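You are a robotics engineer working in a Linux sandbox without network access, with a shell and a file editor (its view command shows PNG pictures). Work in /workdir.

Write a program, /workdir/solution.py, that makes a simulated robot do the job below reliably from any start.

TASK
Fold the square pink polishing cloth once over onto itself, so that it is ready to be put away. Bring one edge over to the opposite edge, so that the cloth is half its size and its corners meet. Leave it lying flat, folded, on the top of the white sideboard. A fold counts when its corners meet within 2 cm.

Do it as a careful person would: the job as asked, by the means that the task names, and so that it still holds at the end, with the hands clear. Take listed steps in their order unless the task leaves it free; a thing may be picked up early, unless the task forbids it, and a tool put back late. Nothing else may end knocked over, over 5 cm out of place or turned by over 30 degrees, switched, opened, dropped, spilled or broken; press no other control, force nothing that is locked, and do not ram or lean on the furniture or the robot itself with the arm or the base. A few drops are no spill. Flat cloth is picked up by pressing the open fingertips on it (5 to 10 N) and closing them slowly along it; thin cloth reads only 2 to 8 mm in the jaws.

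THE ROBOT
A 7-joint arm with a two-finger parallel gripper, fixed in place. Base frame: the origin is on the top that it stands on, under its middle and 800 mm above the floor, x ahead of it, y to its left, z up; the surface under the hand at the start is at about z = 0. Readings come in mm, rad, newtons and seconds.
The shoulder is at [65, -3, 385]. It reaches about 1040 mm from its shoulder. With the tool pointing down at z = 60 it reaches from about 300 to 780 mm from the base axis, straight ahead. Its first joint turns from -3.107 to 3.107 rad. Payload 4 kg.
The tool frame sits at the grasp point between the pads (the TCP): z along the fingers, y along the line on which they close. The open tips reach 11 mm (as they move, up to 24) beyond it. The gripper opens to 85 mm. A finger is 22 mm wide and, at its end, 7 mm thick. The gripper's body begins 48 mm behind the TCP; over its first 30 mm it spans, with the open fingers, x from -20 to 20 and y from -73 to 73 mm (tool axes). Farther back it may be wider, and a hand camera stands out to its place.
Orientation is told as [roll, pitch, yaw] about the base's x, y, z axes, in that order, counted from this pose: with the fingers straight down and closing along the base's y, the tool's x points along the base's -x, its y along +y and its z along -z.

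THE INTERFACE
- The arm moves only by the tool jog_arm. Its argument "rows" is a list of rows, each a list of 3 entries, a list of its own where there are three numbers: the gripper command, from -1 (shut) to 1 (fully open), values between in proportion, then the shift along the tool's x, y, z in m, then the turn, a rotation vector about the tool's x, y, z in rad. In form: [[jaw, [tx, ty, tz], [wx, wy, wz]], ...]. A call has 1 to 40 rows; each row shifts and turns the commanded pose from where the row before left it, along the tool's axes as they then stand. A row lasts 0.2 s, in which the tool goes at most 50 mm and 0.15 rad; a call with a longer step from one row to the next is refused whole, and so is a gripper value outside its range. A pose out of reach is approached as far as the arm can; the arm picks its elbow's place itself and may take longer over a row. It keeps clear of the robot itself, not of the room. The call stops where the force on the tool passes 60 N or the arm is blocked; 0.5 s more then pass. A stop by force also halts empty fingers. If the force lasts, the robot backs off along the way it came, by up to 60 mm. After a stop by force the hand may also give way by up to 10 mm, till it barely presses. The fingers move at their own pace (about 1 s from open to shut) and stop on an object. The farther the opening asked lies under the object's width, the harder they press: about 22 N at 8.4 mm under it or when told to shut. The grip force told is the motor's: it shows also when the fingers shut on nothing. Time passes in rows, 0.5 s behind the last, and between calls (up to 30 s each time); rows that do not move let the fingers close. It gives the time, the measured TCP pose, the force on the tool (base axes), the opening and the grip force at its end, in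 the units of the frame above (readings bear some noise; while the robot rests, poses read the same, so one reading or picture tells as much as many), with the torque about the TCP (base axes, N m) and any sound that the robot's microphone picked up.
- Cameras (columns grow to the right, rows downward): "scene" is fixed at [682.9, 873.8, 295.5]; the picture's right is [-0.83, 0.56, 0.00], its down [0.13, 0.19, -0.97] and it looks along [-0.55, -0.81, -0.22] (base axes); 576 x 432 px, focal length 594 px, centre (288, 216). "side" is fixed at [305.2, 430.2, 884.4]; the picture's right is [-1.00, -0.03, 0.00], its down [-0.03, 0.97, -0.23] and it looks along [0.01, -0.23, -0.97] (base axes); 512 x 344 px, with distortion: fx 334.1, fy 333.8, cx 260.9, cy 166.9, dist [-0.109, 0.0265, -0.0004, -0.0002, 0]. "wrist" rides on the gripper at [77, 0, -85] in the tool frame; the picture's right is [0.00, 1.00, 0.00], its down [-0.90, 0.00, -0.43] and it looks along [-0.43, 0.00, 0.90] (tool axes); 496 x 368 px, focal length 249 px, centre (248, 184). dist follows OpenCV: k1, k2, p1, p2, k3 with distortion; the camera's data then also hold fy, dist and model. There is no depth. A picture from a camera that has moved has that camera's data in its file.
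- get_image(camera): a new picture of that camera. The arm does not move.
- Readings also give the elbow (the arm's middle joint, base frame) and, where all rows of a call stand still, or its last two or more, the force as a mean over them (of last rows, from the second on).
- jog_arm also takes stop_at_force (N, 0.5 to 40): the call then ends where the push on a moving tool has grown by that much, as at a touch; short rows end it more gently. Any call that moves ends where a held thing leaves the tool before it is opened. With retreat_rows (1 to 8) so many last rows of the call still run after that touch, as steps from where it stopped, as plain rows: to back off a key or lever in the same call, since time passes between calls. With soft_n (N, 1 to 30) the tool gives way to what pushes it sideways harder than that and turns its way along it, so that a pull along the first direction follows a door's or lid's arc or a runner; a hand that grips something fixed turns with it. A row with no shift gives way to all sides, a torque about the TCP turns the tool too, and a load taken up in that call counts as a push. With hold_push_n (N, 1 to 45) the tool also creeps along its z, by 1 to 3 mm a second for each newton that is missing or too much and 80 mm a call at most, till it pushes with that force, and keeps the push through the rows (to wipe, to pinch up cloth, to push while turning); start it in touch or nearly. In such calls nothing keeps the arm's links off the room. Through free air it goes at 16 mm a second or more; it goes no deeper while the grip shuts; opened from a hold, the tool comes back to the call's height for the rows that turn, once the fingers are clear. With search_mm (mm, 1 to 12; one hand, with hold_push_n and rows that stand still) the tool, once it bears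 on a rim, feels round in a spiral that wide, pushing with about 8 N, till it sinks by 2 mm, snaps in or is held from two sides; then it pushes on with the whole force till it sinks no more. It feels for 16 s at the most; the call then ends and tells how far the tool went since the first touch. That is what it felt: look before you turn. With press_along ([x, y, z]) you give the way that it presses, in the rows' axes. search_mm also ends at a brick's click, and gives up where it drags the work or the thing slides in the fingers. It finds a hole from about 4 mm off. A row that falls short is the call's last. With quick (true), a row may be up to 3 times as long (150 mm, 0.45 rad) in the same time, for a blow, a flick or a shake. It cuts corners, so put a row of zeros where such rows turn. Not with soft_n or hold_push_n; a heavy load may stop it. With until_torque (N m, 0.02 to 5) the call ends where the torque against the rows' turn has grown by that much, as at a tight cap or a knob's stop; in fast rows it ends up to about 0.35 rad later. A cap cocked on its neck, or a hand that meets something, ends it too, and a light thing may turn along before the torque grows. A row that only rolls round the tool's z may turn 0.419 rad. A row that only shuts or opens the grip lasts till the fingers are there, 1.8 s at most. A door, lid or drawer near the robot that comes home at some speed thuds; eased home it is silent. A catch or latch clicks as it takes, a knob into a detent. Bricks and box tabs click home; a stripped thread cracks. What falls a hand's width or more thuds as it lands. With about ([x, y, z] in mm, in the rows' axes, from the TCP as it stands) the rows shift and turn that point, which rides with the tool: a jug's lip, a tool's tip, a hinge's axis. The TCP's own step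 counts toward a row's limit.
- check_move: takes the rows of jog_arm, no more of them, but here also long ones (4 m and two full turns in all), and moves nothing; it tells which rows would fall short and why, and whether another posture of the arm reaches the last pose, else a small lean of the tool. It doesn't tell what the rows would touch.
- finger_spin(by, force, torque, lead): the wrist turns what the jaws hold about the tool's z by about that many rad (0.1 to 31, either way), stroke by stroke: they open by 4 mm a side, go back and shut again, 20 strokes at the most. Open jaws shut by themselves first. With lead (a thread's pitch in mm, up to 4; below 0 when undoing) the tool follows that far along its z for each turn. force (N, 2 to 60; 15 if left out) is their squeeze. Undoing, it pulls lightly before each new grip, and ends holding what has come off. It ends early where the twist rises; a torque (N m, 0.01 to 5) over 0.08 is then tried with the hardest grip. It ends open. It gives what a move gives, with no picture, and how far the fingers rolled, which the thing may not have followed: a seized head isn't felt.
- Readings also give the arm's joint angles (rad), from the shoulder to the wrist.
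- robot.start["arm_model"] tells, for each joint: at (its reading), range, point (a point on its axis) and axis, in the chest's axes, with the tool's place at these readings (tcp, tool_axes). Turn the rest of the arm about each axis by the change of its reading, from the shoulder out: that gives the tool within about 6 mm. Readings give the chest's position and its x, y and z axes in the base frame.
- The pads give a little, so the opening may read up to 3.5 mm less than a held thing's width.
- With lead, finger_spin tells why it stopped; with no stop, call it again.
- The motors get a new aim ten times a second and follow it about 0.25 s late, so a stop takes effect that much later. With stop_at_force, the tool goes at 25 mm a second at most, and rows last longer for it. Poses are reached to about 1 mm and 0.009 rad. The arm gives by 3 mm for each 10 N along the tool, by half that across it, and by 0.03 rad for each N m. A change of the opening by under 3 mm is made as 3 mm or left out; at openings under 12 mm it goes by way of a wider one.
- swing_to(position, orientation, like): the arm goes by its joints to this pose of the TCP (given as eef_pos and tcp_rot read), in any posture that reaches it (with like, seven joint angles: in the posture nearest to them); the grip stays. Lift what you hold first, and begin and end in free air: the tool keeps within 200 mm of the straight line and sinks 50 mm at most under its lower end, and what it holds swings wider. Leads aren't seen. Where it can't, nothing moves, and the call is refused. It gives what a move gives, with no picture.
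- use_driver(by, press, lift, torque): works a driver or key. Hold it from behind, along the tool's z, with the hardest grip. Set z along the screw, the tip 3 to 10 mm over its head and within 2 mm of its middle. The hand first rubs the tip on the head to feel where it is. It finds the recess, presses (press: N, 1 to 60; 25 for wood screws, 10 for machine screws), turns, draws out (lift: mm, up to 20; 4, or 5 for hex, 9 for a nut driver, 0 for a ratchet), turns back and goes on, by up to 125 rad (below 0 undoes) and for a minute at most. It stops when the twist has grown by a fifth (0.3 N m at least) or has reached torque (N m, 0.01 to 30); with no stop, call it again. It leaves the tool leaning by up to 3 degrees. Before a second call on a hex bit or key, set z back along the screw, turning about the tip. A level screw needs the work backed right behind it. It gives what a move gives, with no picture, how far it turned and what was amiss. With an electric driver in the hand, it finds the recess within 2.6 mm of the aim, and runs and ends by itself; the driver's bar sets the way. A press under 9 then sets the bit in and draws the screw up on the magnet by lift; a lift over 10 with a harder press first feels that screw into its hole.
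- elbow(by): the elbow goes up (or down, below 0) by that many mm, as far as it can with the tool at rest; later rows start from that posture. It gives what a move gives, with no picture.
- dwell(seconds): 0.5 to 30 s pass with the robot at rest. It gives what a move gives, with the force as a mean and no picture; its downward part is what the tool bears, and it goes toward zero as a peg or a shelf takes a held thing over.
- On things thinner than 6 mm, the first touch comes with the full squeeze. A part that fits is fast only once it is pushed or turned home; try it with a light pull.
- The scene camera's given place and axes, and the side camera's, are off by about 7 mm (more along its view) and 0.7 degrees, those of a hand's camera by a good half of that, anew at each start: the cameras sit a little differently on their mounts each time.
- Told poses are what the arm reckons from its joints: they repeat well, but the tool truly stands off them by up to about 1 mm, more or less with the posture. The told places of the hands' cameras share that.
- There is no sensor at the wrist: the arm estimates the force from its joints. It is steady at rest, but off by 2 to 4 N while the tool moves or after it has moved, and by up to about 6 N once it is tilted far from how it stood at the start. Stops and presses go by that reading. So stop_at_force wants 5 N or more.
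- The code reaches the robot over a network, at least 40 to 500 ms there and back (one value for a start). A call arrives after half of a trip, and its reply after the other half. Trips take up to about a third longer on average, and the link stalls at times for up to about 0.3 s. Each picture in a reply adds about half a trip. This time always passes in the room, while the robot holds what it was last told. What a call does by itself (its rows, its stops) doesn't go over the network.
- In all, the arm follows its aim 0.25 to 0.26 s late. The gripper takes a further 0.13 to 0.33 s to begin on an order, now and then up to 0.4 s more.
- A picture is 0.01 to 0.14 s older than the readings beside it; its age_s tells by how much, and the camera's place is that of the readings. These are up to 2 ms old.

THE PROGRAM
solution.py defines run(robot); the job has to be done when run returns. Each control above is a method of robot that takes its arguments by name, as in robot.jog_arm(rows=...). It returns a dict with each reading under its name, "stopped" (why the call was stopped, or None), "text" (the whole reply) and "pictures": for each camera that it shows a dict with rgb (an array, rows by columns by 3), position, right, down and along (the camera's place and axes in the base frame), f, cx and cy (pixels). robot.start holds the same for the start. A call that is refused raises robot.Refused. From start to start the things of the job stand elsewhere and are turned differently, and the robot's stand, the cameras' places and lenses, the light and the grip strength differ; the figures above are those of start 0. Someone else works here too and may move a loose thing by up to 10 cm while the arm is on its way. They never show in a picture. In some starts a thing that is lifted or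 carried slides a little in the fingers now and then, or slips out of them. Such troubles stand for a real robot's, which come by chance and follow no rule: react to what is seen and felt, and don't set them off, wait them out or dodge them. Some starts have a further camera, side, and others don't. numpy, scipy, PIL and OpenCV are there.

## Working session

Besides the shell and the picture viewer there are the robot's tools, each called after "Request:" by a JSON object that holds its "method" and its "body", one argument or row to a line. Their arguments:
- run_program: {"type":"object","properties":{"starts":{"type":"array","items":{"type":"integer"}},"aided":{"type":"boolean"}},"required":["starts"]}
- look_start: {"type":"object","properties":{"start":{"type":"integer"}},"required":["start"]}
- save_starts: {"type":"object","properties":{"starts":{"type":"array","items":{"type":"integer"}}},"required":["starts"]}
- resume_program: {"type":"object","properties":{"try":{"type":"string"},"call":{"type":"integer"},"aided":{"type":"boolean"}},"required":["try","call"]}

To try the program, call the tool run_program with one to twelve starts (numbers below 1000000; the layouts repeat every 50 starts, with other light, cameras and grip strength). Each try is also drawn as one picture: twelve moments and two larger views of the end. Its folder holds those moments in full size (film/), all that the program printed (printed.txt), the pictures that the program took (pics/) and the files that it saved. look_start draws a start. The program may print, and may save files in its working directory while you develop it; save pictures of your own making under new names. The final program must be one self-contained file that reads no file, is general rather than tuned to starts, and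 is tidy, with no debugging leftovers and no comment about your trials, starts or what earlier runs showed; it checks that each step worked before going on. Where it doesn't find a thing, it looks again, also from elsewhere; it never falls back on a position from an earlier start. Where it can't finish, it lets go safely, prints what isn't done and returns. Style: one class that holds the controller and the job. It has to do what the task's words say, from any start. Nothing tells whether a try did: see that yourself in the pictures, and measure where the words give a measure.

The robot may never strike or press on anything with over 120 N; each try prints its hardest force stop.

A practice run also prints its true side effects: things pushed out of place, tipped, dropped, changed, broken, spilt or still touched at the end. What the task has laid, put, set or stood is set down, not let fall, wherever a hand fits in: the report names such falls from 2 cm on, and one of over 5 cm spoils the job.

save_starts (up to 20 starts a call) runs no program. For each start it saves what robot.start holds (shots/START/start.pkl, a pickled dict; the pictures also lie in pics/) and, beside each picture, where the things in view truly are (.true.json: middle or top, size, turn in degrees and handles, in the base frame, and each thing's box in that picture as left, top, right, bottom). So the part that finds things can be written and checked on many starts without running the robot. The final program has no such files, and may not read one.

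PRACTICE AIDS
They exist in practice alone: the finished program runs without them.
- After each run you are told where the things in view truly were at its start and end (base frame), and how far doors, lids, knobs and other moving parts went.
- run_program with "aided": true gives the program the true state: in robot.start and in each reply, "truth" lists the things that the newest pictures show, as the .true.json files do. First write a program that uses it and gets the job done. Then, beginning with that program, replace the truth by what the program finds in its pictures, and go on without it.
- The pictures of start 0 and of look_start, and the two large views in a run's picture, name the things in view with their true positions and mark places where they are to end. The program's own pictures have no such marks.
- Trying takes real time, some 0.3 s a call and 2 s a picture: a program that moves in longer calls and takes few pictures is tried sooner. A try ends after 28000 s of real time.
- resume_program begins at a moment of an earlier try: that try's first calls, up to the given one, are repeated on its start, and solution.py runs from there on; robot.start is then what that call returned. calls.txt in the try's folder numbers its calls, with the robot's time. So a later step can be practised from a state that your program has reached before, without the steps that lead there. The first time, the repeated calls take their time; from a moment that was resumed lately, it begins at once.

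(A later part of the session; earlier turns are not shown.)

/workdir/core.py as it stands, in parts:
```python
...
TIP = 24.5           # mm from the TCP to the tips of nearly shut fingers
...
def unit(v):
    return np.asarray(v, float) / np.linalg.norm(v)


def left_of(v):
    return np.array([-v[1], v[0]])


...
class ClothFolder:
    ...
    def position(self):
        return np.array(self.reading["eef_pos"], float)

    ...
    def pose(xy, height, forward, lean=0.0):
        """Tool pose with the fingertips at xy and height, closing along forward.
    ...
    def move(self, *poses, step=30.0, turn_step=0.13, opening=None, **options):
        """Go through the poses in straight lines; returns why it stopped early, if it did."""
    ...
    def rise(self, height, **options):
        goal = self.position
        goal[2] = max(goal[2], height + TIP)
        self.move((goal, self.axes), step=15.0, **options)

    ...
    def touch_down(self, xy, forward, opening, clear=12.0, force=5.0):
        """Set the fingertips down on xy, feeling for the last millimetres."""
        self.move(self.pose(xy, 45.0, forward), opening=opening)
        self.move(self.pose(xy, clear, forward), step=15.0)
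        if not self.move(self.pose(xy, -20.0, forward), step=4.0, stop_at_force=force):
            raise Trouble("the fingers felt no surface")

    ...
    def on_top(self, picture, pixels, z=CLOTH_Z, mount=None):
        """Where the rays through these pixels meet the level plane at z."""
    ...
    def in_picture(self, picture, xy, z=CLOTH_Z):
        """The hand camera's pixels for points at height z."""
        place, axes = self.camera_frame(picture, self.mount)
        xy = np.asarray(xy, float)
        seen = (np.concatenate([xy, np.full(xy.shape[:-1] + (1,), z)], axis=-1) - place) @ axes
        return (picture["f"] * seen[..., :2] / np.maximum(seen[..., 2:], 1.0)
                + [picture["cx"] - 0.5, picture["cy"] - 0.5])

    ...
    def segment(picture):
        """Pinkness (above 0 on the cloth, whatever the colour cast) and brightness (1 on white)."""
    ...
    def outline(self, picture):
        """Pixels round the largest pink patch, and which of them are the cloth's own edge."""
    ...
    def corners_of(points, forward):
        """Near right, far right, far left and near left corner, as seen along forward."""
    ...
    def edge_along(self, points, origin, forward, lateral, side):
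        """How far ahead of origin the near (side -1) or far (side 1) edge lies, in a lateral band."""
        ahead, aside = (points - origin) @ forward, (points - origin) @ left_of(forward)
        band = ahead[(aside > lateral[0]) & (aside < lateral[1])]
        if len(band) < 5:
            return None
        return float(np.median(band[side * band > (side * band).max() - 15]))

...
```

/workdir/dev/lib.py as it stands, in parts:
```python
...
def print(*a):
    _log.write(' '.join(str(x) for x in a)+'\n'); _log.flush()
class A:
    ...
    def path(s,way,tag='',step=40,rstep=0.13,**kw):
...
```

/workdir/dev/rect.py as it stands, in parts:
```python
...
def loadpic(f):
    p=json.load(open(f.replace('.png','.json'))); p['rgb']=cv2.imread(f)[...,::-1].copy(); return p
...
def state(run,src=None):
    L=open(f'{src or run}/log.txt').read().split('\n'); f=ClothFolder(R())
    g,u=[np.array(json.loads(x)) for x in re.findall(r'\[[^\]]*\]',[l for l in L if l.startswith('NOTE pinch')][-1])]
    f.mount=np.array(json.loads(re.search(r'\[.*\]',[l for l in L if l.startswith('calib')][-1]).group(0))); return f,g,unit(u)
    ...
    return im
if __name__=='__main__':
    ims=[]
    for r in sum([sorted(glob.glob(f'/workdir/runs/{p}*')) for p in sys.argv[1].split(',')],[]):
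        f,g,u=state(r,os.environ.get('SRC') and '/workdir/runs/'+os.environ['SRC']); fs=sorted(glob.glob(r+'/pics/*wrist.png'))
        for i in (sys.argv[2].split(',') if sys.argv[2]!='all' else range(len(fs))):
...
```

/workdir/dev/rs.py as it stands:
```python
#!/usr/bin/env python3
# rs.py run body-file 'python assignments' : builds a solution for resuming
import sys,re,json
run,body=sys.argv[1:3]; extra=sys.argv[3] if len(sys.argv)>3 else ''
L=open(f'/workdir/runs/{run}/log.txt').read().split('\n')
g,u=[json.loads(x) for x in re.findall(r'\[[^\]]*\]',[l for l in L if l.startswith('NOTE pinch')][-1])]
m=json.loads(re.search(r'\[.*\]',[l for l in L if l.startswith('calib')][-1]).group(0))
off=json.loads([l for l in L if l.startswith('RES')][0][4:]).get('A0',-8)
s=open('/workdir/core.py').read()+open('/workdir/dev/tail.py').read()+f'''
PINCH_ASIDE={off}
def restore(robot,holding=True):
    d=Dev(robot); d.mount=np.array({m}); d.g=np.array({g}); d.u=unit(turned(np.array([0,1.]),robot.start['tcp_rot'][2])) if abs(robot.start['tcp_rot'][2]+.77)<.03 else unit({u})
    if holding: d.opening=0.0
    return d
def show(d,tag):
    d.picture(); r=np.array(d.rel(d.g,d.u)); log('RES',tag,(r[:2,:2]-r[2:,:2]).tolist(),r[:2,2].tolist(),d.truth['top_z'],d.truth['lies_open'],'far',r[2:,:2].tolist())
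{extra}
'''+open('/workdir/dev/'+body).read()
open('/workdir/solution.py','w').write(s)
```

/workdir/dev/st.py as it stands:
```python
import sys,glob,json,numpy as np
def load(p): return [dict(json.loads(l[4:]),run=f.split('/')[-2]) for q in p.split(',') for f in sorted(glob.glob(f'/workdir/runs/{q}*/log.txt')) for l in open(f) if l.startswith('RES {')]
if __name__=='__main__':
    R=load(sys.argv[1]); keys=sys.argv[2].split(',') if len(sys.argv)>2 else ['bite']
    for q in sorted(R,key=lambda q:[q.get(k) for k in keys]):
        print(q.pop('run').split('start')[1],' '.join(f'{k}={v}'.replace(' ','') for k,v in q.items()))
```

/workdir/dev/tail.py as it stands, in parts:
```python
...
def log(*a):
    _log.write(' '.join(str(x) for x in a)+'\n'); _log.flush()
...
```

Request:
{"method": "run_program", "body": {
  "starts": [102,103,104,105,106,107,108,110,111,112,114,116],
  "aided": true
}}

```text
start 102: the program ran to its end; ended at 84 s after 43 calls; force stops 0; side effects: none; picture: runs/035_start102/film.png
truly, at the start (base frame, mm): polishing cloth middle [474.0, 344.0, 1.0], its own corners [[467.0, 519.0, 1.0], [304.0, 345.0, 1.0], [479.0, 178.0, 1.0], [642.0, 352.0, 1.0]], 100% lying open; sideboard top top [441.0, 337.0, 0.0], turned -135.0 degrees
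truly, at the end (base frame, mm): polishing cloth middle [510.0, 378.0, 2.0], its own corners [[465.0, 508.0, 1.0], [466.0, 505.0, 3.0], [632.0, 336.0, 4.0], [630.0, 332.0, 1.0]], 51% lying open; sideboard top top [441.0, 337.0, 0.0], turned -135.0 degrees; top sideboard drawer middle [394.0, 383.0, -170.0], slid to 0.0 (shut 0.0, open 308.0); bottom right findings cabinet drawer middle [735.0, 473.0, 29.0], slid to 0.0 (shut 0.0, open 125.0); third right findings cabinet drawer middle [735.0, 473.0, 102.0], slid to 0.0 (shut 0.0, open 125.0); second right findings cabinet drawer middle [735.0, 473.0, 175.0], slid to 0.0 (shut 0.0, open 125.0); top right findings cabinet drawer middle [735.0, 473.0, 248.0], slid to 0.0 (shut 0.0, open 125.0); bottom third findings cabinet drawer middle [804.0, 542.0, 29.0], slid to 0.0 (shut 0.0, open 125.0); third third findings cabinet drawer middle [804.0, 542.0, 102.0], slid to 0.0 (shut 0.0, open 125.0)
truly, parts that move: top right findings cabinet drawer slides from 0 (shut) to 125 (open) mm: 0 at the start, 0 to 0 on the way, 0 at the end; second right findings cabinet drawer slides from 0 (shut) to 125 (open) mm: 0 at the start, 0 to 0 on the way, 0 at the end; third right findings cabinet drawer slides from 0 (shut) to 125 (open) mm: 0 at the start, 0 to 0 on the way, 0 at the end; top third findings cabinet drawer slides from 0 (shut) to 125 (open) mm: 0 at the start, 0 to 0 on the way, 0 at the end; bottom right findings cabinet drawer slides from 0 (shut) to 125 (open) mm: 0 at the start, 0 to 0 on the way, 0 at the end; second third findings cabinet drawer slides from 0 (shut) to 125 (open) mm: 0 at the start, 0 to 0 on the way, 0 at the end; third third findings cabinet drawer slides from 0 (shut) to 125 (open) mm: 0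 at the start, 0 to 0 on the way, 0 at the end; top sideboard drawer slides from 0 (shut) to 308 (open) mm: 0 at the start, 0 to 0 on the way, 0 at the end

start 103: the program ran to its end; ended at 85 s after 45 calls; force stops 0; side effects: none; picture: runs/035_start103/film.png
truly, at the start (base frame, mm): polishing cloth middle [403.0, 344.0, 1.0], its own corners [[396.0, 519.0, 1.0], [233.0, 345.0, 1.0], [408.0, 178.0, 1.0], [571.0, 352.0, 1.0]], 100% lying open; sideboard top top [370.0, 337.0, 0.0], turned -135.0 degrees
truly, at the end (base frame, mm): polishing cloth middle [437.0, 380.0, 2.0], its own corners [[394.0, 511.0, 1.0], [394.0, 508.0, 3.0], [560.0, 339.0, 4.0], [557.0, 333.0, 1.0]], 52% lying open; sideboard top top [370.0, 337.0, 0.0], turned -135.0 degrees; top sideboard drawer middle [324.0, 383.0, -170.0], slid to 0.0 (shut 0.0, open 308.0); bottom right findings cabinet drawer middle [664.0, 474.0, 29.0], slid to 0.0 (shut 0.0, open 125.0); third right findings cabinet drawer middle [664.0, 474.0, 102.0], slid to 0.0 (shut 0.0, open 125.0); second right findings cabinet drawer middle [664.0, 474.0, 175.0], slid to 0.0 (shut 0.0, open 125.0); top right findings cabinet drawer middle [664.0, 474.0, 248.0], slid to 0.0 (shut 0.0, open 125.0); second third findings cabinet drawer middle [733.0, 542.0, 175.0], slid to 0.0 (shut 0.0, open 125.0)
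truly, parts that move: top right findings cabinet drawer slides from 0 (shut) to 125 (open) mm: 0 at the start, 0 to 0 on the way, 0 at the end; second right findings cabinet drawer slides from 0 (shut) to 125 (open) mm: 0 at the start, 0 to 0 on the way, 0 at the end; third right findings cabinet drawer slides from 0 (shut) to 125 (open) mm: 0 at the start, 0 to 0 on the way, 0 at the end; bottom right findings cabinet drawer slides from 0 (shut) to 125 (open) mm: 0 at the start, 0 to 0 on the way, 0 at the end; second third findings cabinet drawer slides from 0 (shut) to 125 (open) mm: 0 at the start, 0 to 0 on the way, 0 at the end; top sideboard drawer slides from 0 (shut) to 308 (open) mm: 0 at the start, 0 to 0 on the way, 0 at the end; third third findings cabinet drawer slides from 0 (shut) to 125 (open) mm: 0 at the start, 0 to 0 on the way, 0 at the end; bottom third findings cabinet drawer slides from 0 (shut) to 125 (open) mm: 0 at the start, 0 to 0 on the way, 0 at the end

start 104: the program ran to its end; ended at 95 s after 43 calls; force stops 0; side effects: none; picture: runs/035_start104/film.png
truly, at the start (base frame, mm): polishing cloth middle [439.0, 309.0, 1.0], its own corners [[431.0, 484.0, 1.0], [268.0, 309.0, 1.0], [443.0, 143.0, 1.0], [606.0, 317.0, 1.0]], 100% lying open; sideboard top top [406.0, 301.0, 0.0], turned -135.0 degrees; top right findings cabinet drawer middle [700.0, 438.0, 248.0], slid to 0.0 (shut 0.0, open 125.0); second right findings cabinet drawer middle [700.0, 438.0, 175.0], slid to 0.0 (shut 0.0, open 125.0); third right findings cabinet drawer middle [700.0, 438.0, 102.0], slid to 0.0 (shut 0.0, open 125.0); bottom right findings cabinet drawer middle [700.0, 438.0, 29.0], slid to 0.0 (shut 0.0, open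 125.0); top third findings cabinet drawer middle [768.0, 507.0, 248.0], slid to 0.0 (shut 0.0, open 125.0); second third findings cabinet drawer middle [768.0, 507.0, 175.0], slid to 0.0 (shut 0.0, open 125.0); third third findings cabinet drawer middle [768.0, 507.0, 102.0], slid to 0.0 (shut 0.0, open 125.0); top sideboard drawer middle [359.0, 348.0, -170.0], slid to 0.0 (shut 0.0, open 308.0); bottom third findings cabinet drawer middle [768.0, 507.0, 29.0], slid to 0.0 (shut 0.0, open 125.0)
truly, at the end (base frame, mm): polishing cloth middle [475.0, 345.0, 2.0], its own corners [[429.0, 474.0, 1.0], [429.0, 472.0, 3.0], [598.0, 304.0, 4.0], [596.0, 300.0, 1.0]], 52% lying open; sideboard top top [406.0, 301.0, 0.0], turned -135.0 degrees; top sideboard drawer middle [359.0, 348.0, -170.0], slid to 0.0 (shut 0.0, open 308.0); bottom right findings cabinet drawer middle [700.0, 438.0, 29.0], slid to 0.0 (shut 0.0, open 125.0); third right findings cabinet drawer middle [700.0, 438.0, 102.0], slid to 0.0 (shut 0.0, open 125.0); second right findings cabinet drawer middle [700.0, 438.0, 175.0], slid to 0.0 (shut 0.0, open 125.0); top right findings cabinet drawer middle [700.0, 438.0, 248.0], slid to 0.0 (shut 0.0, open 125.0); bottom third findings cabinet drawer middle [768.0, 507.0, 29.0], slid to 0.0 (shut 0.0, open 125.0); third third findings cabinet drawer middle [768.0, 507.0, 102.0], slid to 0.0 (shut 0.0, open 125.0); second third findings cabinet drawer middle [768.0, 507.0, 175.0], slid to 0.0 (shut 0.0, open 125.0)
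truly, parts that move: top right findings cabinet drawer slides from 0 (shut) to 125 (open) mm: 0 at the start, 0 to 0 on the way, 0 at the end; second right findings cabinet drawer slides from 0 (shut) to 125 (open) mm: 0 at the start, 0 to 0 on the way, 0 at the end; third right findings cabinet drawer slides from 0 (shut) to 125 (open) mm: 0 at the start, 0 to 0 on the way, 0 at the end; bottom right findings cabinet drawer slides from 0 (shut) to 125 (open) mm: 0 at the start, 0 to 0 on the way, 0 at the end; top third findings cabinet drawer slides from 0 (shut) to 125 (open) mm: 0 at the start, 0 to 0 on the way, 0 at the end; second third findings cabinet drawer slides from 0 (shut) to 125 (open) mm: 0 at the start, 0 to 0 on the way, 0 at the end; third third findings cabinet drawer slides from 0 (shut) to 125 (open) mm: 0 at the start, 0 to 0 on the way, 0 at the end; top sideboard drawer slides from 0 (shut) to 308 (open) mm: 0 at the start, 0 to 0 on the way, 0 at the end

start 105: the program ran to its end; ended at 95 s after 43 calls; force stops 0; side effects: none; picture: runs/035_start105/film.png
truly, at the start (base frame, mm): polishing cloth middle [439.0, 379.0, 1.0], its own corners [[431.0, 554.0, 1.0], [268.0, 380.0, 1.0], [443.0, 213.0, 1.0], [606.0, 388.0, 1.0]], 100% lying open; sideboard top top [406.0, 372.0, 0.0], turned -135.0 degrees
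truly, at the end (base frame, mm): polishing cloth middle [474.0, 414.0, 2.0], its own corners [[426.0, 543.0, 1.0], [427.0, 541.0, 3.0], [597.0, 375.0, 4.0], [595.0, 371.0, 1.0]], 51% lying open; sideboard top top [406.0, 372.0, 0.0], turned -135.0 degrees; top sideboard drawer middle [359.0, 419.0, -170.0], slid to 0.0 (shut 0.0, open 308.0); bottom right findings cabinet drawer middle [700.0, 509.0, 29.0], slid to 0.0 (shut 0.0, open 125.0); third right findings cabinet drawer middle [700.0, 509.0, 102.0], slid to 0.0 (shut 0.0, open 125.0); second right findings cabinet drawer middle [700.0, 509.0, 175.0], slid to 0.0 (shut 0.0, open 125.0); top right findings cabinet drawer middle [700.0, 509.0, 248.0], slid to 0.0 (shut 0.0, open 125.0); bottom third findings cabinet drawer middle [768.0, 578.0, 29.0], slid to 0.0 (shut 0.0, open 125.0); third third findings cabinet drawer middle [768.0, 578.0, 102.0], slid to 0.0 (shut 0.0, open 125.0)
truly, parts that move: top right findings cabinet drawer slides from 0 (shut) to 125 (open) mm: 0 at the start, 0 to 0 on the way, 0 at the end; second right findings cabinet drawer slides from 0 (shut) to 125 (open) mm: 0 at the start, 0 to 0 on the way, 0 at the end; third right findings cabinet drawer slides from 0 (shut) to 125 (open) mm: 0 at the start, 0 to 0 on the way, 0 at the end; top third findings cabinet drawer slides from 0 (shut) to 125 (open) mm: 0 at the start, 0 to 0 on the way, 0 at the end; bottom right findings cabinet drawer slides from 0 (shut) to 125 (open) mm: 0 at the start, 0 to 0 on the way, 0 at the end; second third findings cabinet drawer slides from 0 (shut) to 125 (open) mm: 0 at the start, 0 to 0 on the way, 0 at the end; third third findings cabinet drawer slides from 0 (shut) to 125 (open) mm: 0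 at the start, 0 to 0 on the way, 0 at the end; top sideboard drawer slides from 0 (shut) to 308 (open) mm: 0 at the start, 0 to 0 on the way, 0 at the end

start 106: the program ran to its end; ended at 97 s after 43 calls; force stops 0; side effects: none; picture: runs/035_start106/film.png
truly, at the start (base frame, mm): polishing cloth middle [439.0, 309.0, 1.0], its own corners [[431.0, 484.0, 1.0], [268.0, 309.0, 1.0], [443.0, 143.0, 1.0], [606.0, 317.0, 1.0]], 100% lying open; sideboard top top [406.0, 301.0, 0.0], turned -135.0 degrees
truly, at the end (base frame, mm): polishing cloth middle [472.0, 343.0, 2.0], its own corners [[427.0, 472.0, 1.0], [425.0, 470.0, 3.0], [595.0, 304.0, 4.0], [593.0, 297.0, 1.0]], 51% lying open; sideboard top top [406.0, 301.0, 0.0], turned -135.0 degrees; top sideboard drawer middle [359.0, 348.0, -170.0], slid to 0.0 (shut 0.0, open 308.0); bottom right findings cabinet drawer middle [700.0, 438.0, 29.0], slid to 0.0 (shut 0.0, open 125.0); third right findings cabinet drawer middle [700.0, 438.0, 102.0], slid to 0.0 (shut 0.0, open 125.0); second right findings cabinet drawer middle [700.0, 438.0, 175.0], slid to 0.0 (shut 0.0, open 125.0); top right findings cabinet drawer middle [700.0, 438.0, 248.0], slid to 0.0 (shut 0.0, open 125.0)
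truly, parts that move: top right findings cabinet drawer slides from 0 (shut) to 125 (open) mm: 0 at the start, 0 to 0 on the way, 0 at the end; second right findings cabinet drawer slides from 0 (shut) to 125 (open) mm: 0 at the start, 0 to 0 on the way, 0 at the end; third right findings cabinet drawer slides from 0 (shut) to 125 (open) mm: 0 at the start, 0 to 0 on the way, 0 at the end; top third findings cabinet drawer slides from 0 (shut) to 125 (open) mm: 0 at the start, 0 to 0 on the way, 0 at the end; bottom right findings cabinet drawer slides from 0 (shut) to 125 (open) mm: 0 at the start, 0 to 0 on the way, 0 at the end; top sideboard drawer slides from 0 (shut) to 308 (open) mm: 0 at the start, 0 to 0 on the way, 0 at the end; middle sideboard drawer slides from 0 (shut) to 308 (open) mm: 0 at the start, 0 to 0 on the way, 0 at the end; top second findings cabinet drawer slides from 0 (shut) to 125 (open) mm: 0 at the start, 0 to 0 on the way, 0 at the end

start 107: the program ran to its end; ended at 82 s after 43 calls; force stops 0; side effects: none; picture: runs/035_start107/film.png
truly, at the start (base frame, mm): polishing cloth middle [439.0, 309.0, 1.0], its own corners [[432.0, 484.0, 1.0], [268.0, 309.0, 1.0], [443.0, 142.0, 1.0], [606.0, 317.0, 1.0]], 100% lying open; sideboard top top [406.0, 301.0, 0.0], turned -135.0 degrees
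truly, at the end (base frame, mm): polishing cloth middle [472.0, 342.0, 2.0], its own corners [[429.0, 473.0, 1.0], [429.0, 470.0, 2.0], [594.0, 301.0, 4.0], [593.0, 295.0, 1.0]], 51% lying open; sideboard top top [406.0, 301.0, 0.0], turned -135.0 degrees; top sideboard drawer middle [359.0, 348.0, -170.0], slid to 0.0 (shut 0.0, open 308.0); bottom right findings cabinet drawer middle [700.0, 438.0, 29.0], slid to 0.0 (shut 0.0, open 125.0); third right findings cabinet drawer middle [700.0, 438.0, 102.0], slid to 0.0 (shut 0.0, open 125.0); second right findings cabinet drawer middle [700.0, 438.0, 175.0], slid to 0.0 (shut 0.0, open 125.0); top right findings cabinet drawer middle [700.0, 438.0, 248.0], slid to 0.0 (shut 0.0, open 125.0); bottom third findings cabinet drawer middle [768.0, 507.0, 29.0], slid to 0.0 (shut 0.0, open 125.0); third third findings cabinet drawer middle [768.0, 507.0, 102.0], slid to 0.0 (shut 0.0, open 125.0)
truly, parts that move: top right findings cabinet drawer slides from 0 (shut) to 125 (open) mm: 0 at the start, 0 to 0 on the way, 0 at the end; second right findings cabinet drawer slides from 0 (shut) to 125 (open) mm: 0 at the start, 0 to 0 on the way, 0 at the end; third right findings cabinet drawer slides from 0 (shut) to 125 (open) mm: 0 at the start, 0 to 0 on the way, 0 at the end; top third findings cabinet drawer slides from 0 (shut) to 125 (open) mm: 0 at the start, 0 to 0 on the way, 0 at the end; bottom right findings cabinet drawer slides from 0 (shut) to 125 (open) mm: 0 at the start, 0 to 0 on the way, 0 at the end; second third findings cabinet drawer slides from 0 (shut) to 125 (open) mm: 0 at the start, 0 to 0 on the way, 0 at the end; third third findings cabinet drawer slides from 0 (shut) to 125 (open) mm: 0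 at the start, 0 to 0 on the way, 0 at the end; top sideboard drawer slides from 0 (shut) to 308 (open) mm: 0 at the start, 0 to 0 on the way, 0 at the end

start 108: the program ran to its end; ended at 93 s after 45 calls; force stops 0; side effects: none; picture: runs/035_start108/film.png
truly, at the start (base frame, mm): polishing cloth middle [474.0, 344.0, 1.0], its own corners [[467.0, 519.0, 1.0], [304.0, 345.0, 1.0], [479.0, 178.0, 1.0], [642.0, 352.0, 1.0]], 100% lying open; sideboard top top [441.0, 337.0, 0.0], turned -135.0 degrees
truly, at the end (base frame, mm): polishing cloth middle [509.0, 380.0, 2.0], its own corners [[465.0, 510.0, 1.0], [465.0, 508.0, 3.0], [631.0, 338.0, 4.0], [629.0, 333.0, 1.0]], 52% lying open; sideboard top top [441.0, 337.0, 0.0], turned -135.0 degrees; top sideboard drawer middle [394.0, 383.0, -170.0], slid to 0.0 (shut 0.0, open 308.0); bottom right findings cabinet drawer middle [735.0, 473.0, 29.0], slid to 0.0 (shut 0.0, open 125.0); third right findings cabinet drawer middle [735.0, 473.0, 102.0], slid to 0.0 (shut 0.0, open 125.0); second right findings cabinet drawer middle [735.0, 473.0, 175.0], slid to 0.0 (shut 0.0, open 125.0); top right findings cabinet drawer middle [735.0, 473.0, 248.0], slid to 0.0 (shut 0.0, open 125.0); bottom third findings cabinet drawer middle [804.0, 542.0, 29.0], slid to 0.0 (shut 0.0, open 125.0); third third findings cabinet drawer middle [804.0, 542.0, 102.0], slid to 0.0 (shut 0.0, open 125.0)
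truly, parts that move: top right findings cabinet drawer slides from 0 (shut) to 125 (open) mm: 0 at the start, 0 to 0 on the way, 0 at the end; second right findings cabinet drawer slides from 0 (shut) to 125 (open) mm: 0 at the start, 0 to 0 on the way, 0 at the end; third right findings cabinet drawer slides from 0 (shut) to 125 (open) mm: 0 at the start, 0 to 0 on the way, 0 at the end; top third findings cabinet drawer slides from 0 (shut) to 125 (open) mm: 0 at the start, 0 to 0 on the way, 0 at the end; bottom right findings cabinet drawer slides from 0 (shut) to 125 (open) mm: 0 at the start, 0 to 0 on the way, 0 at the end; second third findings cabinet drawer slides from 0 (shut) to 125 (open) mm: 0 at the start, 0 to 0 on the way, 0 at the end; third third findings cabinet drawer slides from 0 (shut) to 125 (open) mm: 0 at the start, 0 to 0 on the way, 0 at the end; top sideboard drawer slides from 0 (shut) to 308 (open) mm: 0 at the start, 0 to 0 on the way, 0 at the end

start 110: the program ran to its end; ended at 85 s after 43 calls; force stops 0; side effects: none; picture: runs/035_start110/film.png
truly, at the start (base frame, mm): polishing cloth middle [439.0, 309.0, 1.0], its own corners [[431.0, 484.0, 1.0], [268.0, 309.0, 1.0], [443.0, 143.0, 1.0], [606.0, 317.0, 1.0]], 100% lying open; sideboard top top [406.0, 301.0, 0.0], turned -135.0 degrees
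truly, at the end (base frame, mm): polishing cloth middle [471.0, 344.0, 3.0], its own corners [[426.0, 475.0, 1.0], [427.0, 471.0, 3.0], [552.0, 274.0, 3.0], [596.0, 303.0, 1.0]], 51% lying open; sideboard top top [406.0, 301.0, 0.0], turned -135.0 degrees; top sideboard drawer middle [359.0, 348.0, -170.0], slid to 0.0 (shut 0.0, open 308.0); bottom right findings cabinet drawer middle [700.0, 438.0, 29.0], slid to 0.0 (shut 0.0, open 125.0); third right findings cabinet drawer middle [700.0, 438.0, 102.0], slid to 0.0 (shut 0.0, open 125.0); second right findings cabinet drawer middle [700.0, 438.0, 175.0], slid to 0.0 (shut 0.0, open 125.0); top right findings cabinet drawer middle [700.0, 438.0, 248.0], slid to 0.0 (shut 0.0, open 125.0); bottom third findings cabinet drawer middle [768.0, 507.0, 29.0], slid to 0.0 (shut 0.0, open 125.0); third third findings cabinet drawer middle [768.0, 507.0, 102.0], slid to 0.0 (shut 0.0, open 125.0)
truly, parts that move: top right findings cabinet drawer slides from 0 (shut) to 125 (open) mm: 0 at the start, 0 to 0 on the way, 0 at the end; second right findings cabinet drawer slides from 0 (shut) to 125 (open) mm: 0 at the start, 0 to 0 on the way, 0 at the end; third right findings cabinet drawer slides from 0 (shut) to 125 (open) mm: 0 at the start, 0 to 0 on the way, 0 at the end; top third findings cabinet drawer slides from 0 (shut) to 125 (open) mm: 0 at the start, 0 to 0 on the way, 0 at the end; bottom right findings cabinet drawer slides from 0 (shut) to 125 (open) mm: 0 at the start, 0 to 0 on the way, 0 at the end; second third findings cabinet drawer slides from 0 (shut) to 125 (open) mm: 0 at the start, 0 to 0 on the way, 0 at the end; third third findings cabinet drawer slides from 0 (shut) to 125 (open) mm: 0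 at the start, 0 to 0 on the way, 0 at the end; top sideboard drawer slides from 0 (shut) to 308 (open) mm: 0 at the start, 0 to 0 on the way, 0 at the end

start 111: the program ran to its end; ended at 96 s after 43 calls; force stops 0; side effects: none; picture: runs/035_start111/film.png
truly, at the start (base frame, mm): polishing cloth middle [403.0, 344.0, 1.0], its own corners [[396.0, 519.0, 1.0], [233.0, 345.0, 1.0], [408.0, 178.0, 1.0], [571.0, 352.0, 1.0]], 100% lying open; sideboard top top [370.0, 337.0, 0.0], turned -135.0 degrees
truly, at the end (base frame, mm): polishing cloth middle [439.0, 378.0, 2.0], its own corners [[392.0, 507.0, 1.0], [391.0, 505.0, 3.0], [562.0, 339.0, 4.0], [561.0, 334.0, 1.0]], 51% lying open; sideboard top top [370.0, 337.0, 0.0], turned -135.0 degrees; top sideboard drawer middle [324.0, 383.0, -170.0], slid to 0.0 (shut 0.0, open 308.0); bottom right findings cabinet drawer middle [664.0, 474.0, 29.0], slid to 0.0 (shut 0.0, open 125.0); third right findings cabinet drawer middle [664.0, 474.0, 102.0], slid to 0.0 (shut 0.0, open 125.0); second right findings cabinet drawer middle [664.0, 474.0, 175.0], slid to 0.0 (shut 0.0, open 125.0); top right findings cabinet drawer middle [664.0, 474.0, 248.0], slid to 0.0 (shut 0.0, open 125.0); second third findings cabinet drawer middle [733.0, 542.0, 175.0], slid to 0.0 (shut 0.0, open 125.0)
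truly, parts that move: top right findings cabinet drawer slides from 0 (shut) to 125 (open) mm: 0 at the start, 0 to 0 on the way, 0 at the end; second right findings cabinet drawer slides from 0 (shut) to 125 (open) mm: 0 at the start, 0 to 0 on the way, 0 at the end; third right findings cabinet drawer slides from 0 (shut) to 125 (open) mm: 0 at the start, 0 to 0 on the way, 0 at the end; top third findings cabinet drawer slides from 0 (shut) to 125 (open) mm: 0 at the start, 0 to 0 on the way, 0 at the end; bottom right findings cabinet drawer slides from 0 (shut) to 125 (open) mm: 0 at the start, 0 to 0 on the way, 0 at the end; second third findings cabinet drawer slides from 0 (shut) to 125 (open) mm: 0 at the start, 0 to 0 on the way, 0 at the end; top sideboard drawer slides from 0 (shut) to 308 (open) mm: 0 at the start, 0 to 0 on the way, 0 at the end; third second findings cabinet drawer slides from 0 (shut) to 125 (open) mm: 0 at the start, 0 to 0 on the way, 0 at the end

start 112: the program ran to its end; ended at 88 s after 45 calls; force stops 0; side effects: none; picture: runs/035_start112/film.png
truly, at the start (base frame, mm): polishing cloth middle [439.0, 309.0, 1.0], its own corners [[432.0, 484.0, 1.0], [268.0, 309.0, 1.0], [443.0, 142.0, 1.0], [606.0, 317.0, 1.0]], 100% lying open; sideboard top top [406.0, 301.0, 0.0], turned -135.0 degrees
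truly, at the end (base frame, mm): polishing cloth middle [470.0, 341.0, 3.0], its own corners [[427.0, 472.0, 1.0], [431.0, 468.0, 3.0], [537.0, 267.0, 2.0], [593.0, 297.0, 1.0]], 50% lying open; sideboard top top [406.0, 301.0, 0.0], turned -135.0 degrees; top sideboard drawer middle [359.0, 348.0, -170.0], slid to 0.0 (shut 0.0, open 308.0); bottom right findings cabinet drawer middle [700.0, 438.0, 29.0], slid to 0.0 (shut 0.0, open 125.0); third right findings cabinet drawer middle [700.0, 438.0, 102.0], slid to 0.0 (shut 0.0, open 125.0); second right findings cabinet drawer middle [700.0, 438.0, 175.0], slid to 0.0 (shut 0.0, open 125.0); top right findings cabinet drawer middle [700.0, 438.0, 248.0], slid to 0.0 (shut 0.0, open 125.0); bottom third findings cabinet drawer middle [768.0, 507.0, 29.0], slid to 0.0 (shut 0.0, open 125.0); third third findings cabinet drawer middle [768.0, 507.0, 102.0], slid to 0.0 (shut 0.0, open 125.0)
truly, parts that move: top right findings cabinet drawer slides from 0 (shut) to 125 (open) mm: 0 at the start, 0 to 0 on the way, 0 at the end; second right findings cabinet drawer slides from 0 (shut) to 125 (open) mm: 0 at the start, 0 to 0 on the way, 0 at the end; third right findings cabinet drawer slides from 0 (shut) to 125 (open) mm: 0 at the start, 0 to 0 on the way, 0 at the end; top third findings cabinet drawer slides from 0 (shut) to 125 (open) mm: 0 at the start, 0 to 0 on the way, 0 at the end; bottom right findings cabinet drawer slides from 0 (shut) to 125 (open) mm: 0 at the start, 0 to 0 on the way, 0 at the end; second third findings cabinet drawer slides from 0 (shut) to 125 (open) mm: 0 at the start, 0 to 0 on the way, 0 at the end; third third findings cabinet drawer slides from 0 (shut) to 125 (open) mm: 0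 at the start, 0 to 0 on the way, 0 at the end; top sideboard drawer slides from 0 (shut) to 308 (open) mm: 0 at the start, 0 to 0 on the way, 0 at the end

start 114: the program ran to its end; ended at 85 s after 45 calls; force stops 0; side effects: none; picture: runs/035_start114/film.png
truly, at the start (base frame, mm): polishing cloth middle [439.0, 309.0, 1.0], its own corners [[431.0, 484.0, 1.0], [268.0, 309.0, 1.0], [443.0, 143.0, 1.0], [606.0, 317.0, 1.0]], 100% lying open; sideboard top top [406.0, 301.0, 0.0], turned -135.0 degrees
truly, at the end (base frame, mm): polishing cloth middle [475.0, 344.0, 2.0], its own corners [[423.0, 472.0, 1.0], [426.0, 469.0, 3.0], [599.0, 307.0, 4.0], [599.0, 305.0, 1.0]], 51% lying open; sideboard top top [406.0, 301.0, 0.0], turned -135.0 degrees; top sideboard drawer middle [359.0, 348.0, -170.0], slid to 0.0 (shut 0.0, open 308.0); bottom right findings cabinet drawer middle [700.0, 438.0, 29.0], slid to 0.0 (shut 0.0, open 125.0); third right findings cabinet drawer middle [700.0, 438.0, 102.0], slid to 0.0 (shut 0.0, open 125.0); second right findings cabinet drawer middle [700.0, 438.0, 175.0], slid to 0.0 (shut 0.0, open 125.0); top right findings cabinet drawer middle [700.0, 438.0, 248.0], slid to 0.0 (shut 0.0, open 125.0); bottom third findings cabinet drawer middle [768.0, 507.0, 29.0], slid to 0.0 (shut 0.0, open 125.0); third third findings cabinet drawer middle [768.0, 507.0, 102.0], slid to 0.0 (shut 0.0, open 125.0)
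truly, parts that move: top right findings cabinet drawer slides from 0 (shut) to 125 (open) mm: 0 at the start, 0 to 0 on the way, 0 at the end; second right findings cabinet drawer slides from 0 (shut) to 125 (open) mm: 0 at the start, 0 to 0 on the way, 0 at the end; third right findings cabinet drawer slides from 0 (shut) to 125 (open) mm: 0 at the start, 0 to 0 on the way, 0 at the end; top third findings cabinet drawer slides from 0 (shut) to 125 (open) mm: 0 at the start, 0 to 0 on the way, 0 at the end; bottom right findings cabinet drawer slides from 0 (shut) to 125 (open) mm: 0 at the start, 0 to 0 on the way, 0 at the end; second third findings cabinet drawer slides from 0 (shut) to 125 (open) mm: 0 at the start, 0 to 0 on the way, 0 at the end; third third findings cabinet drawer slides from 0 (shut) to 125 (open) mm: 0 at the start, 0 to 0 on the way, 0 at the end; top sideboard drawer slides from 0 (shut) to 308 (open) mm: 0 at the start, 0 to 0 on the way, 0 at the end

start 116: the program ran to its end; ended at 87 s after 43 calls; force stops 0; side effects: none; picture: runs/035_start116/film.png
truly, at the start (base frame, mm): polishing cloth middle [474.0, 344.0, 1.0], its own corners [[467.0, 519.0, 1.0], [304.0, 345.0, 1.0], [479.0, 178.0, 1.0], [642.0, 352.0, 1.0]], 100% lying open; sideboard top top [441.0, 337.0, 0.0], turned -135.0 degrees
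truly, at the end (base frame, mm): polishing cloth middle [509.0, 379.0, 2.0], its own corners [[464.0, 508.0, 1.0], [464.0, 506.0, 3.0], [633.0, 338.0, 4.0], [630.0, 333.0, 1.0]], 52% lying open; sideboard top top [441.0, 337.0, 0.0], turned -135.0 degrees; top sideboard drawer middle [394.0, 383.0, -170.0], slid to 0.0 (shut 0.0, open 308.0); bottom right findings cabinet drawer middle [735.0, 474.0, 29.0], slid to 0.0 (shut 0.0, open 125.0); third right findings cabinet drawer middle [735.0, 474.0, 102.0], slid to 0.0 (shut 0.0, open 125.0); second right findings cabinet drawer middle [735.0, 474.0, 175.0], slid to 0.0 (shut 0.0, open 125.0); top right findings cabinet drawer middle [735.0, 474.0, 248.0], slid to 0.0 (shut 0.0, open 125.0); bottom third findings cabinet drawer middle [803.0, 542.0, 29.0], slid to 0.0 (shut 0.0, open 125.0); third third findings cabinet drawer middle [803.0, 542.0, 102.0], slid to 0.0 (shut 0.0, open 125.0)
truly, parts that move: top right findings cabinet drawer slides from 0 (shut) to 125 (open) mm: 0 at the start, 0 to 0 on the way, 0 at the end; second right findings cabinet drawer slides from 0 (shut) to 125 (open) mm: 0 at the start, 0 to 0 on the way, 0 at the end; third right findings cabinet drawer slides from 0 (shut) to 125 (open) mm: 0 at the start, 0 to 0 on the way, 0 at the end; bottom right findings cabinet drawer slides from 0 (shut) to 125 (open) mm: 0 at the start, 0 to 0 on the way, 0 at the end; second third findings cabinet drawer slides from 0 (shut) to 125 (open) mm: 0 at the start, 0 to 0 on the way, 0 at the end; third third findings cabinet drawer slides from 0 (shut) to 125 (open) mm: 0 at the start, 0 to 0 on the way, 0 at the end; top sideboard drawer slides from 0 (shut) to 308 (open) mm: 0 at the start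, 0 to 0 on the way, 0 at the end; middle sideboard drawer slides from 0 (shut) to 308 (open) mm: 0 at the start, 0 to 0 on the way, 0 at the end
```

```bash
cd /workdir && python3 dev/st.py 035 A0 | sed 's/cerr=[^ ]* //; s/at=[^ ]* //; s/farerr=[^ ]* //'
```

```text
102 B0=22.2 A0=-16.7 D=16.4 H=27.9 bite=22.9 off=-16.0 w=1.5 B=[[72,-98,10],[74,127,2]] laid=[[3,3],[-2,-4],15.0,0.51] end=[[4,1],[-2,-3],10.0,0.51] t=83.5
114 B0=21.5 A0=-15.4 D=20.6 H=29.0 bite=21.5 off=-14.9 w=2.0 B=[[73,-100,7],[72,126,2]] laid=[[2,2],[0,-5],14.0,0.51] end=[[2,1],[0,-5],11.0,0.51] t=84.7
107 B0=22.5 A0=-14.9 D=14.3 H=22.8 bite=23.5 off=-15.1 w=1.5 B=[[72,-98,12],[66,120,16]] laid=[[6,6],[-2,-4],14.0,0.5] end=[[5,3],[-2,-2],11.0,0.51] t=81.5
116 B0=21.2 A0=-11.7 D=12.9 H=16.5 bite=23.0 off=-10.6 w=1.6 B=[[73,-102,4],[70,123,2]] laid=[[5,3],[-1,-3],15.0,0.51] end=[[5,1],[-1,-2],11.0,0.52] t=86.6
103 B0=19.8 A0=-11.5 D=11.4 H=26.8 bite=21.5 off=-11.3 w=1.5 B=[[72,-103,9],[70,126,2]] laid=[[5,3],[-1,-3],14.0,0.51] end=[[6,2],[-2,-2],11.0,0.52] t=84.5
105 B0=21.0 A0=-11.3 D=17.2 H=27.9 bite=23.0 off=-10.8 w=1.5 B=[[73,-104,5],[73,125,2]] laid=[[4,3],[1,-5],15.0,0.51] end=[[4,1],[0,-2],10.0,0.51] t=95.0
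111 B0=19.9 A0=-11.1 D=15.2 H=28.3 bite=20.6 off=-11.9 w=1.9 B=[[75,-101,5],[71,125,2]] laid=[[3,3],[-1,-3],15.0,0.51] end=[[4,3],[-3,-1],11.0,0.51] t=95.5
104 B0=21.7 A0=-9.4 D=11.6 H=19.0 bite=22.8 off=-8.6 w=1.6 B=[[72,-106,6],[72,121,2]] laid=[[4,3],[-1,-2],15.0,0.51] end=[[4,2],[-1,-1],10.0,0.52] t=94.4
110 B0=20.4 A0=-8.6 D=16.7 H=30.0 bite=20.6 off=-8.3 w=2.0 B=[[72,-105,7],[73,120,2]] laid=[[-51,11],[-1,-4],23.0,0.5] end=[[-52,11],[-3,-3],22.0,0.51] t=84.8
106 B0=22.2 A0=-7.5 D=17.1 H=30.2 bite=24.0 off=-7.7 w=2.1 B=[[73,-106,5],[68,121,2]] laid=[[5,5],[-2,-2],15.0,0.51] end=[[6,3],[-3,0],10.0,0.51] t=96.8
108 B0=22.3 A0=-7.5 D=15.3 H=26.7 bite=23.1 off=-7.4 w=1.5 B=[[68,-109,14],[73,116,2]] laid=[[5,3],[0,-3],14.0,0.51] end=[[5,2],[-2,-2],10.0,0.52] t=93.2
112 B0=19.4 A0=-6.3 D=17.4 H=17.6 bite=21.1 off=-5.9 w=2.0 B=[[71,-110,5],[71,115,2]] laid=[[-60,17],[1,-5],23.0,0.49] end=[[-60,20],[0,-6],21.0,0.5] t=88.0
```

```bash
cd /workdir && cat > dev/f4.py <<'E'
def run(robot):
    d=restore(robot,False); g,u=d.g,d.u; v=left_of(u); W=lambda s,l:g+u*s+v*l
    for a,b,n,o in STROKES:
        d.touch_down(W(*a),u,o,clear=14)
        d.move(d.pose(W(*b),d.position[2]-TIP,u),step=5,hold_push_n=n); log('F',d.reading['force']); d.rise(35)
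        d.move(d.pose(g+u*165+v*40,170,u)); show(d,str((a,b,n,o)))
    d.move(d.pose(g+u*60,30,u))
E
python3 dev/rs.py 026_start56 f4.py 'STROKES=[((168,118),(190,122),3,0),((190,122),(212,126),6,0)]'
```

```text
(no output)
```

Request:
{"method": "resume_program", "body": {
  "try": "026_start56",
  "call": 21,
  "aided": true
}}

```text
start 56: the program ran to its end; ended at 78 s after 15 calls; force stops 0; side effects: none; picture: runs/036_start56/film.png
truly, at the start (base frame, mm): polishing cloth middle [439.0, 309.0, 1.0], its own corners [[431.0, 484.0, 1.0], [268.0, 309.0, 1.0], [443.0, 143.0, 1.0], [606.0, 317.0, 1.0]], 100% lying open; sideboard top top [406.0, 301.0, 0.0], turned -135.0 degrees
truly, at the end (base frame, mm): polishing cloth middle [480.0, 368.0, 4.0], its own corners [[460.0, 506.0, 1.0], [427.0, 476.0, 3.0], [595.0, 310.0, 4.0], [594.0, 306.0, 1.0]], 50% lying open; sideboard top top [406.0, 301.0, 0.0], turned -135.0 degrees; top sideboard drawer middle [359.0, 348.0, -170.0], slid to 0.0 (shut 0.0, open 308.0); bottom right findings cabinet drawer middle [700.0, 438.0, 29.0], slid to 0.0 (shut 0.0, open 125.0); third right findings cabinet drawer middle [700.0, 438.0, 102.0], slid to 0.0 (shut 0.0, open 125.0); second right findings cabinet drawer middle [700.0, 438.0, 175.0], slid to 0.0 (shut 0.0, open 125.0); top right findings cabinet drawer middle [700.0, 438.0, 248.0], slid to 0.0 (shut 0.0, open 125.0); bottom third findings cabinet drawer middle [768.0, 507.0, 29.0], slid to 0.0 (shut 0.0, open 125.0); third third findings cabinet drawer middle [768.0, 507.0, 102.0], slid to 0.0 (shut 0.0, open 125.0)
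truly, parts that move: bottom right findings cabinet drawer slides from 0 (shut) to 125 (open) mm: 0 at the start, 0 to 0 on the way, 0 at the end; third right findings cabinet drawer slides from 0 (shut) to 125 (open) mm: 0 at the start, 0 to 0 on the way, 0 at the end; second right findings cabinet drawer slides from 0 (shut) to 125 (open) mm: 0 at the start, 0 to 0 on the way, 0 at the end; top right findings cabinet drawer slides from 0 (shut) to 125 (open) mm: 0 at the start, 0 to 0 on the way, 0 at the end; top sideboard drawer slides from 0 (shut) to 308 (open) mm: 0 at the start, 0 to 0 on the way, 0 at the end; bottom third findings cabinet drawer slides from 0 (shut) to 125 (open) mm: 0 at the start, 0 to 0 on the way, 0 at the end; third third findings cabinet drawer slides from 0 (shut) to 125 (open) mm: 0 at the start, 0 to 0 on the way, 0 at the end
```

```bash
cd /workdir && cut -c1-150 runs/036*/log.txt; SRC=026_start56 SC=1.5 COLS=9 S1=300 python3 dev/rect.py 036 all
```

```text
  jog_arm t 56.0 [399.8, 414.5, 69.3] [0.004, 0.002, -0.761] w 0.0 ev -19 
  jog_arm t 57.4 [398.9, 414.6, 38.0] [0.0, -0.007, -0.761] w 0.0 ev -15 
  jog_arm t 59.2 [398.9, 415.2, 25.7] [-0.007, -0.005, -0.761] w 0.0 ev -15 stopped in row 5: the force on the tool changed by as much as was aske
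  jog_arm t 61.0 [412.2, 434.2, 25.5] [0.002, 0.0, -0.761] w 0.0 ev -15 
F [-0.9, -2.1, 3.5]
  jog_arm t 62.4 [412.5, 433.4, 58.9] [0.003, 0.0, -0.761] w 0.0 ev -18 
  jog_arm t 64.4 [453.4, 359.5, 194.4] [0.002, 0.004, -0.759] w 0.0 ev -71 
  pic wrist [[443, 490, 1], [414, 456, 3], [597, 309, 4], [597, 304, 1]] 27.0 0.5
RES ((168, 118), (190, 122), 3, 0) [[3, 4], [-44, -2]] [4, 3] 27.0 0.5 far [[224, -102], [252, 138]]
  jog_arm t 66.8 [413.1, 433.2, 68.7] [0.0, 0.0, -0.759] w 0.0 ev -23 
  jog_arm t 68.3 [410.5, 433.4, 38.4] [0.0, 0.002, -0.759] w 0.0 ev -16 
  jog_arm t 70.2 [411.7, 434.0, 25.6] [0.0, 0.002, -0.759] w 0.0 ev -16 stopped in row 5: the force on the tool changed by as much as was aske
  jog_arm t 71.9 [423.9, 453.5, 25.3] [0.002, -0.007, -0.768] w 0.0 ev -11 
F [0.3, -2.2, 7.0]
  jog_arm t 73.3 [423.9, 452.3, 56.6] [-0.002, -0.007, -0.77] w 0.0 ev -14 
  jog_arm t 75.3 [454.0, 359.3, 194.6] [0.001, 0.002, -0.759] w 0.0 ev -73 
  pic wrist [[460, 506, 1], [427, 476, 3], [595, 310, 4], [594, 306, 1]] 27.0 0.5
RES ((190, 122), (212, 126), 6, 0) [[4, 2], [-45, 3]] [4, 3] 27.0 0.5 far [[223, -98], [276, 137]]
  jog_arm t 77.7 [410.8, 255.3, 54.3] [0.001, 0.0, -0.759] w 0.0 ev -109 
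```

View /workdir/pics/m.png

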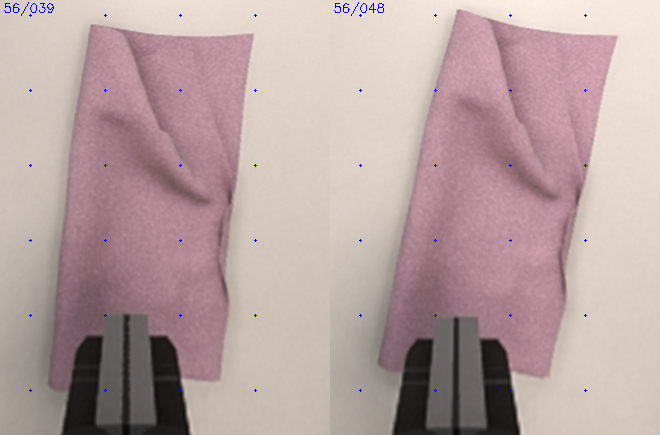

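```bash
cd /workdir && cat > dev/t3.py <<'E'
import sys; sys.path.insert(0,'/workdir/dev'); from rect import *
def feats(f,p,u):
    px,clear=f.outline(p); pts=f.on_top(p,px,z=3.0); K=f.corners_of(pts,u); mid=K.mean(0); u=unit(left_of(K[0]+K[1]-K[2]-K[3])); v=left_of(u)
    ext=[round(f.edge_along(pts,mid,u,b,1)-f.edge_along(pts,mid,u,b,-1)) for b in ((-110,-90),(-10,10),(90,110))]
    S,Lt=np.meshgrid(np.arange(-90,90,1.),np.arange(-140,140,1.)); xy=mid+S[...,None]*u+Lt[...,None]*v
    m=f.in_picture(p,xy,3.0).astype(np.float32); pink,b=f.segment(p)
    pink=cv2.remap(pink,m,None,cv2.INTER_LINEAR); b=np.log(cv2.remap(b,m,None,cv2.INTER_LINEAR)+0.02)
    ins=cv2.erode(cv2.morphologyEx((pink>0).astype(np.uint8),cv2.MORPH_CLOSE,np.ones((15,15),np.uint8)),np.ones((25,25),np.uint8)).astype(np.float32)
    G=lambda s:cv2.GaussianBlur(b*ins,(0,0),s)/np.maximum(cv2.GaussianBlur(ins,(0,0),s),1e-6)
    dark=(G(12)-G(1.5))*ins
    return ext,[round(float(np.percentile(dark[(ins>0)&(sg*Lt>15)],98)),3) for sg in (-1,1)],round(float(np.linalg.norm(K[0]-K[3])))
if __name__=='__main__':
  for r in sum([sorted(glob.glob(f'/workdir/runs/{p}*')) for p in sys.argv[1].split(',')],[]):
    f,g,u=state(r); p=loadpic(sorted(glob.glob(r+'/pics/*wrist.png'))[-1]); q=json.loads([l for l in open(r+'/log.txt') if l.startswith('RES')][0][4:])
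    print(r[-8:],*feats(f,p,u),q['end'])
E
python3 dev/t3.py 025,026,035
```

```text
5_start0 [117, 114, 117] [0.039, 0.022] 240 [[1, 0], [-1, -2], 10.0, 0.52]
5_start1 [117, 113, 117] [0.039, 0.04] 238 [[5, 2], [-2, -1], 10.0, 0.52]
_start13 [117, 114, 117] [0.037, 0.048] 240 [[4, 3], [-4, 0], 10.0, 0.51]
_start14 [116, 114, 116] [0.044, 0.037] 240 [[3, 2], [-4, -2], 10.0, 0.52]
_start16 [117, 113, 117] [0.039, 0.041] 239 [[4, 2], [-3, -2], 10.0, 0.51]
_start17 [117, 113, 117] [0.039, 0.144] 240 [[5, 2], [-9, -3], 13.0, 0.52]
_start18 [117, 113, 117] [0.043, 0.033] 237 [[3, 0], [-1, -2], 10.0, 0.52]
5_start7 [118, 113, 115] [0.034, 0.023] 239 [[4, 2], [-4, -1], 10.0, 0.51]
_start52 [117, 112, 116] [0.043, 0.315] 237 [[1, 0], [-35, -8], 23.0, 0.5]
_start53 [116, 115, 117] [0.036, 0.312] 237 [[4, 4], [-34, -2], 20.0, 0.5]
_start54 [117, 115, 117] [0.039, 0.069] 239 [[0, 1], [-6, -3], 11.0, 0.5]
_start55 [117, 116, 117] [0.037, 0.083] 240 [[0, 2], [-9, -1], 10.0, 0.51]
_start56 [118, 114, 116] [0.04, 0.215] 238 [[2, 3], [-45, -7], 22.0, 0.51]
_start58 [116, 113, 117] [0.042, 0.037] 238 [[3, 2], [-2, -4], 11.0, 0.51]
_start59 [117, 113, 116] [0.038, 0.234] 238 [[7, 4], [-33, 1], 23.0, 0.51]
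_start60 [117, 116, 117] [0.045, 0.301] 238 [[-1, 0], [-30, -6], 22.0, 0.5]
_start61 [117, 116, 117] [0.043, 0.048] 239 [[1, 3], [-7, -2], 10.0, 0.52]
_start62 [117, 115, 116] [0.038, 0.063] 238 [[0, 0], [-5, -4], 10.0, 0.51]
_start65 [117, 114, 117] [0.038, 0.258] 240 [[5, 5], [-31, -1], 21.0, 0.51]
_start69 [117, 113, 117] [0.033, 0.111] 238 [[5, 5], [-11, 1], 10.0, 0.51]
start102 [116, 113, 117] [0.054, 0.037] 237 [[4, 1], [-2, -3], 10.0, 0.51]
start103 [118, 114, 117] [0.045, 0.034] 241 [[6, 2], [-2, -2], 11.0, 0.52]
start104 [117, 112, 117] [0.041, 0.029] 239 [[4, 2], [-1, -1], 10.0, 0.52]
start105 [116, 113, 117] [0.042, 0.034] 238 [[4, 1], [0, -2], 10.0, 0.51]
start106 [118, 113, 117] [0.045, 0.039] 241 [[6, 3], [-3, 0], 10.0, 0.51]
start107 [117, 113, 117] [0.045, 0.043] 240 [[5, 3], [-2, -2], 11.0, 0.51]
start108 [117, 113, 117] [0.044, 0.035] 241 [[5, 2], [-2, -2], 10.0, 0.52]
start110 [114, 115, 117] [0.168, 0.026] 240 [[-52, 11], [-3, -3], 22.0, 0.51]
start111 [117, 113, 117] [0.048, 0.035] 239 [[4, 3], [-3, -1], 11.0, 0.51]
start112 [111, 113, 117] [0.212, 0.035] 239 [[-60, 20], [0, -6], 21.0, 0.5]
start114 [117, 113, 117] [0.043, 0.037] 238 [[2, 1], [0, -5], 11.0, 0.51]
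start116 [117, 114, 117] [0.053, 0.038] 237 [[5, 1], [-1, -2], 11.0, 0.52]
```

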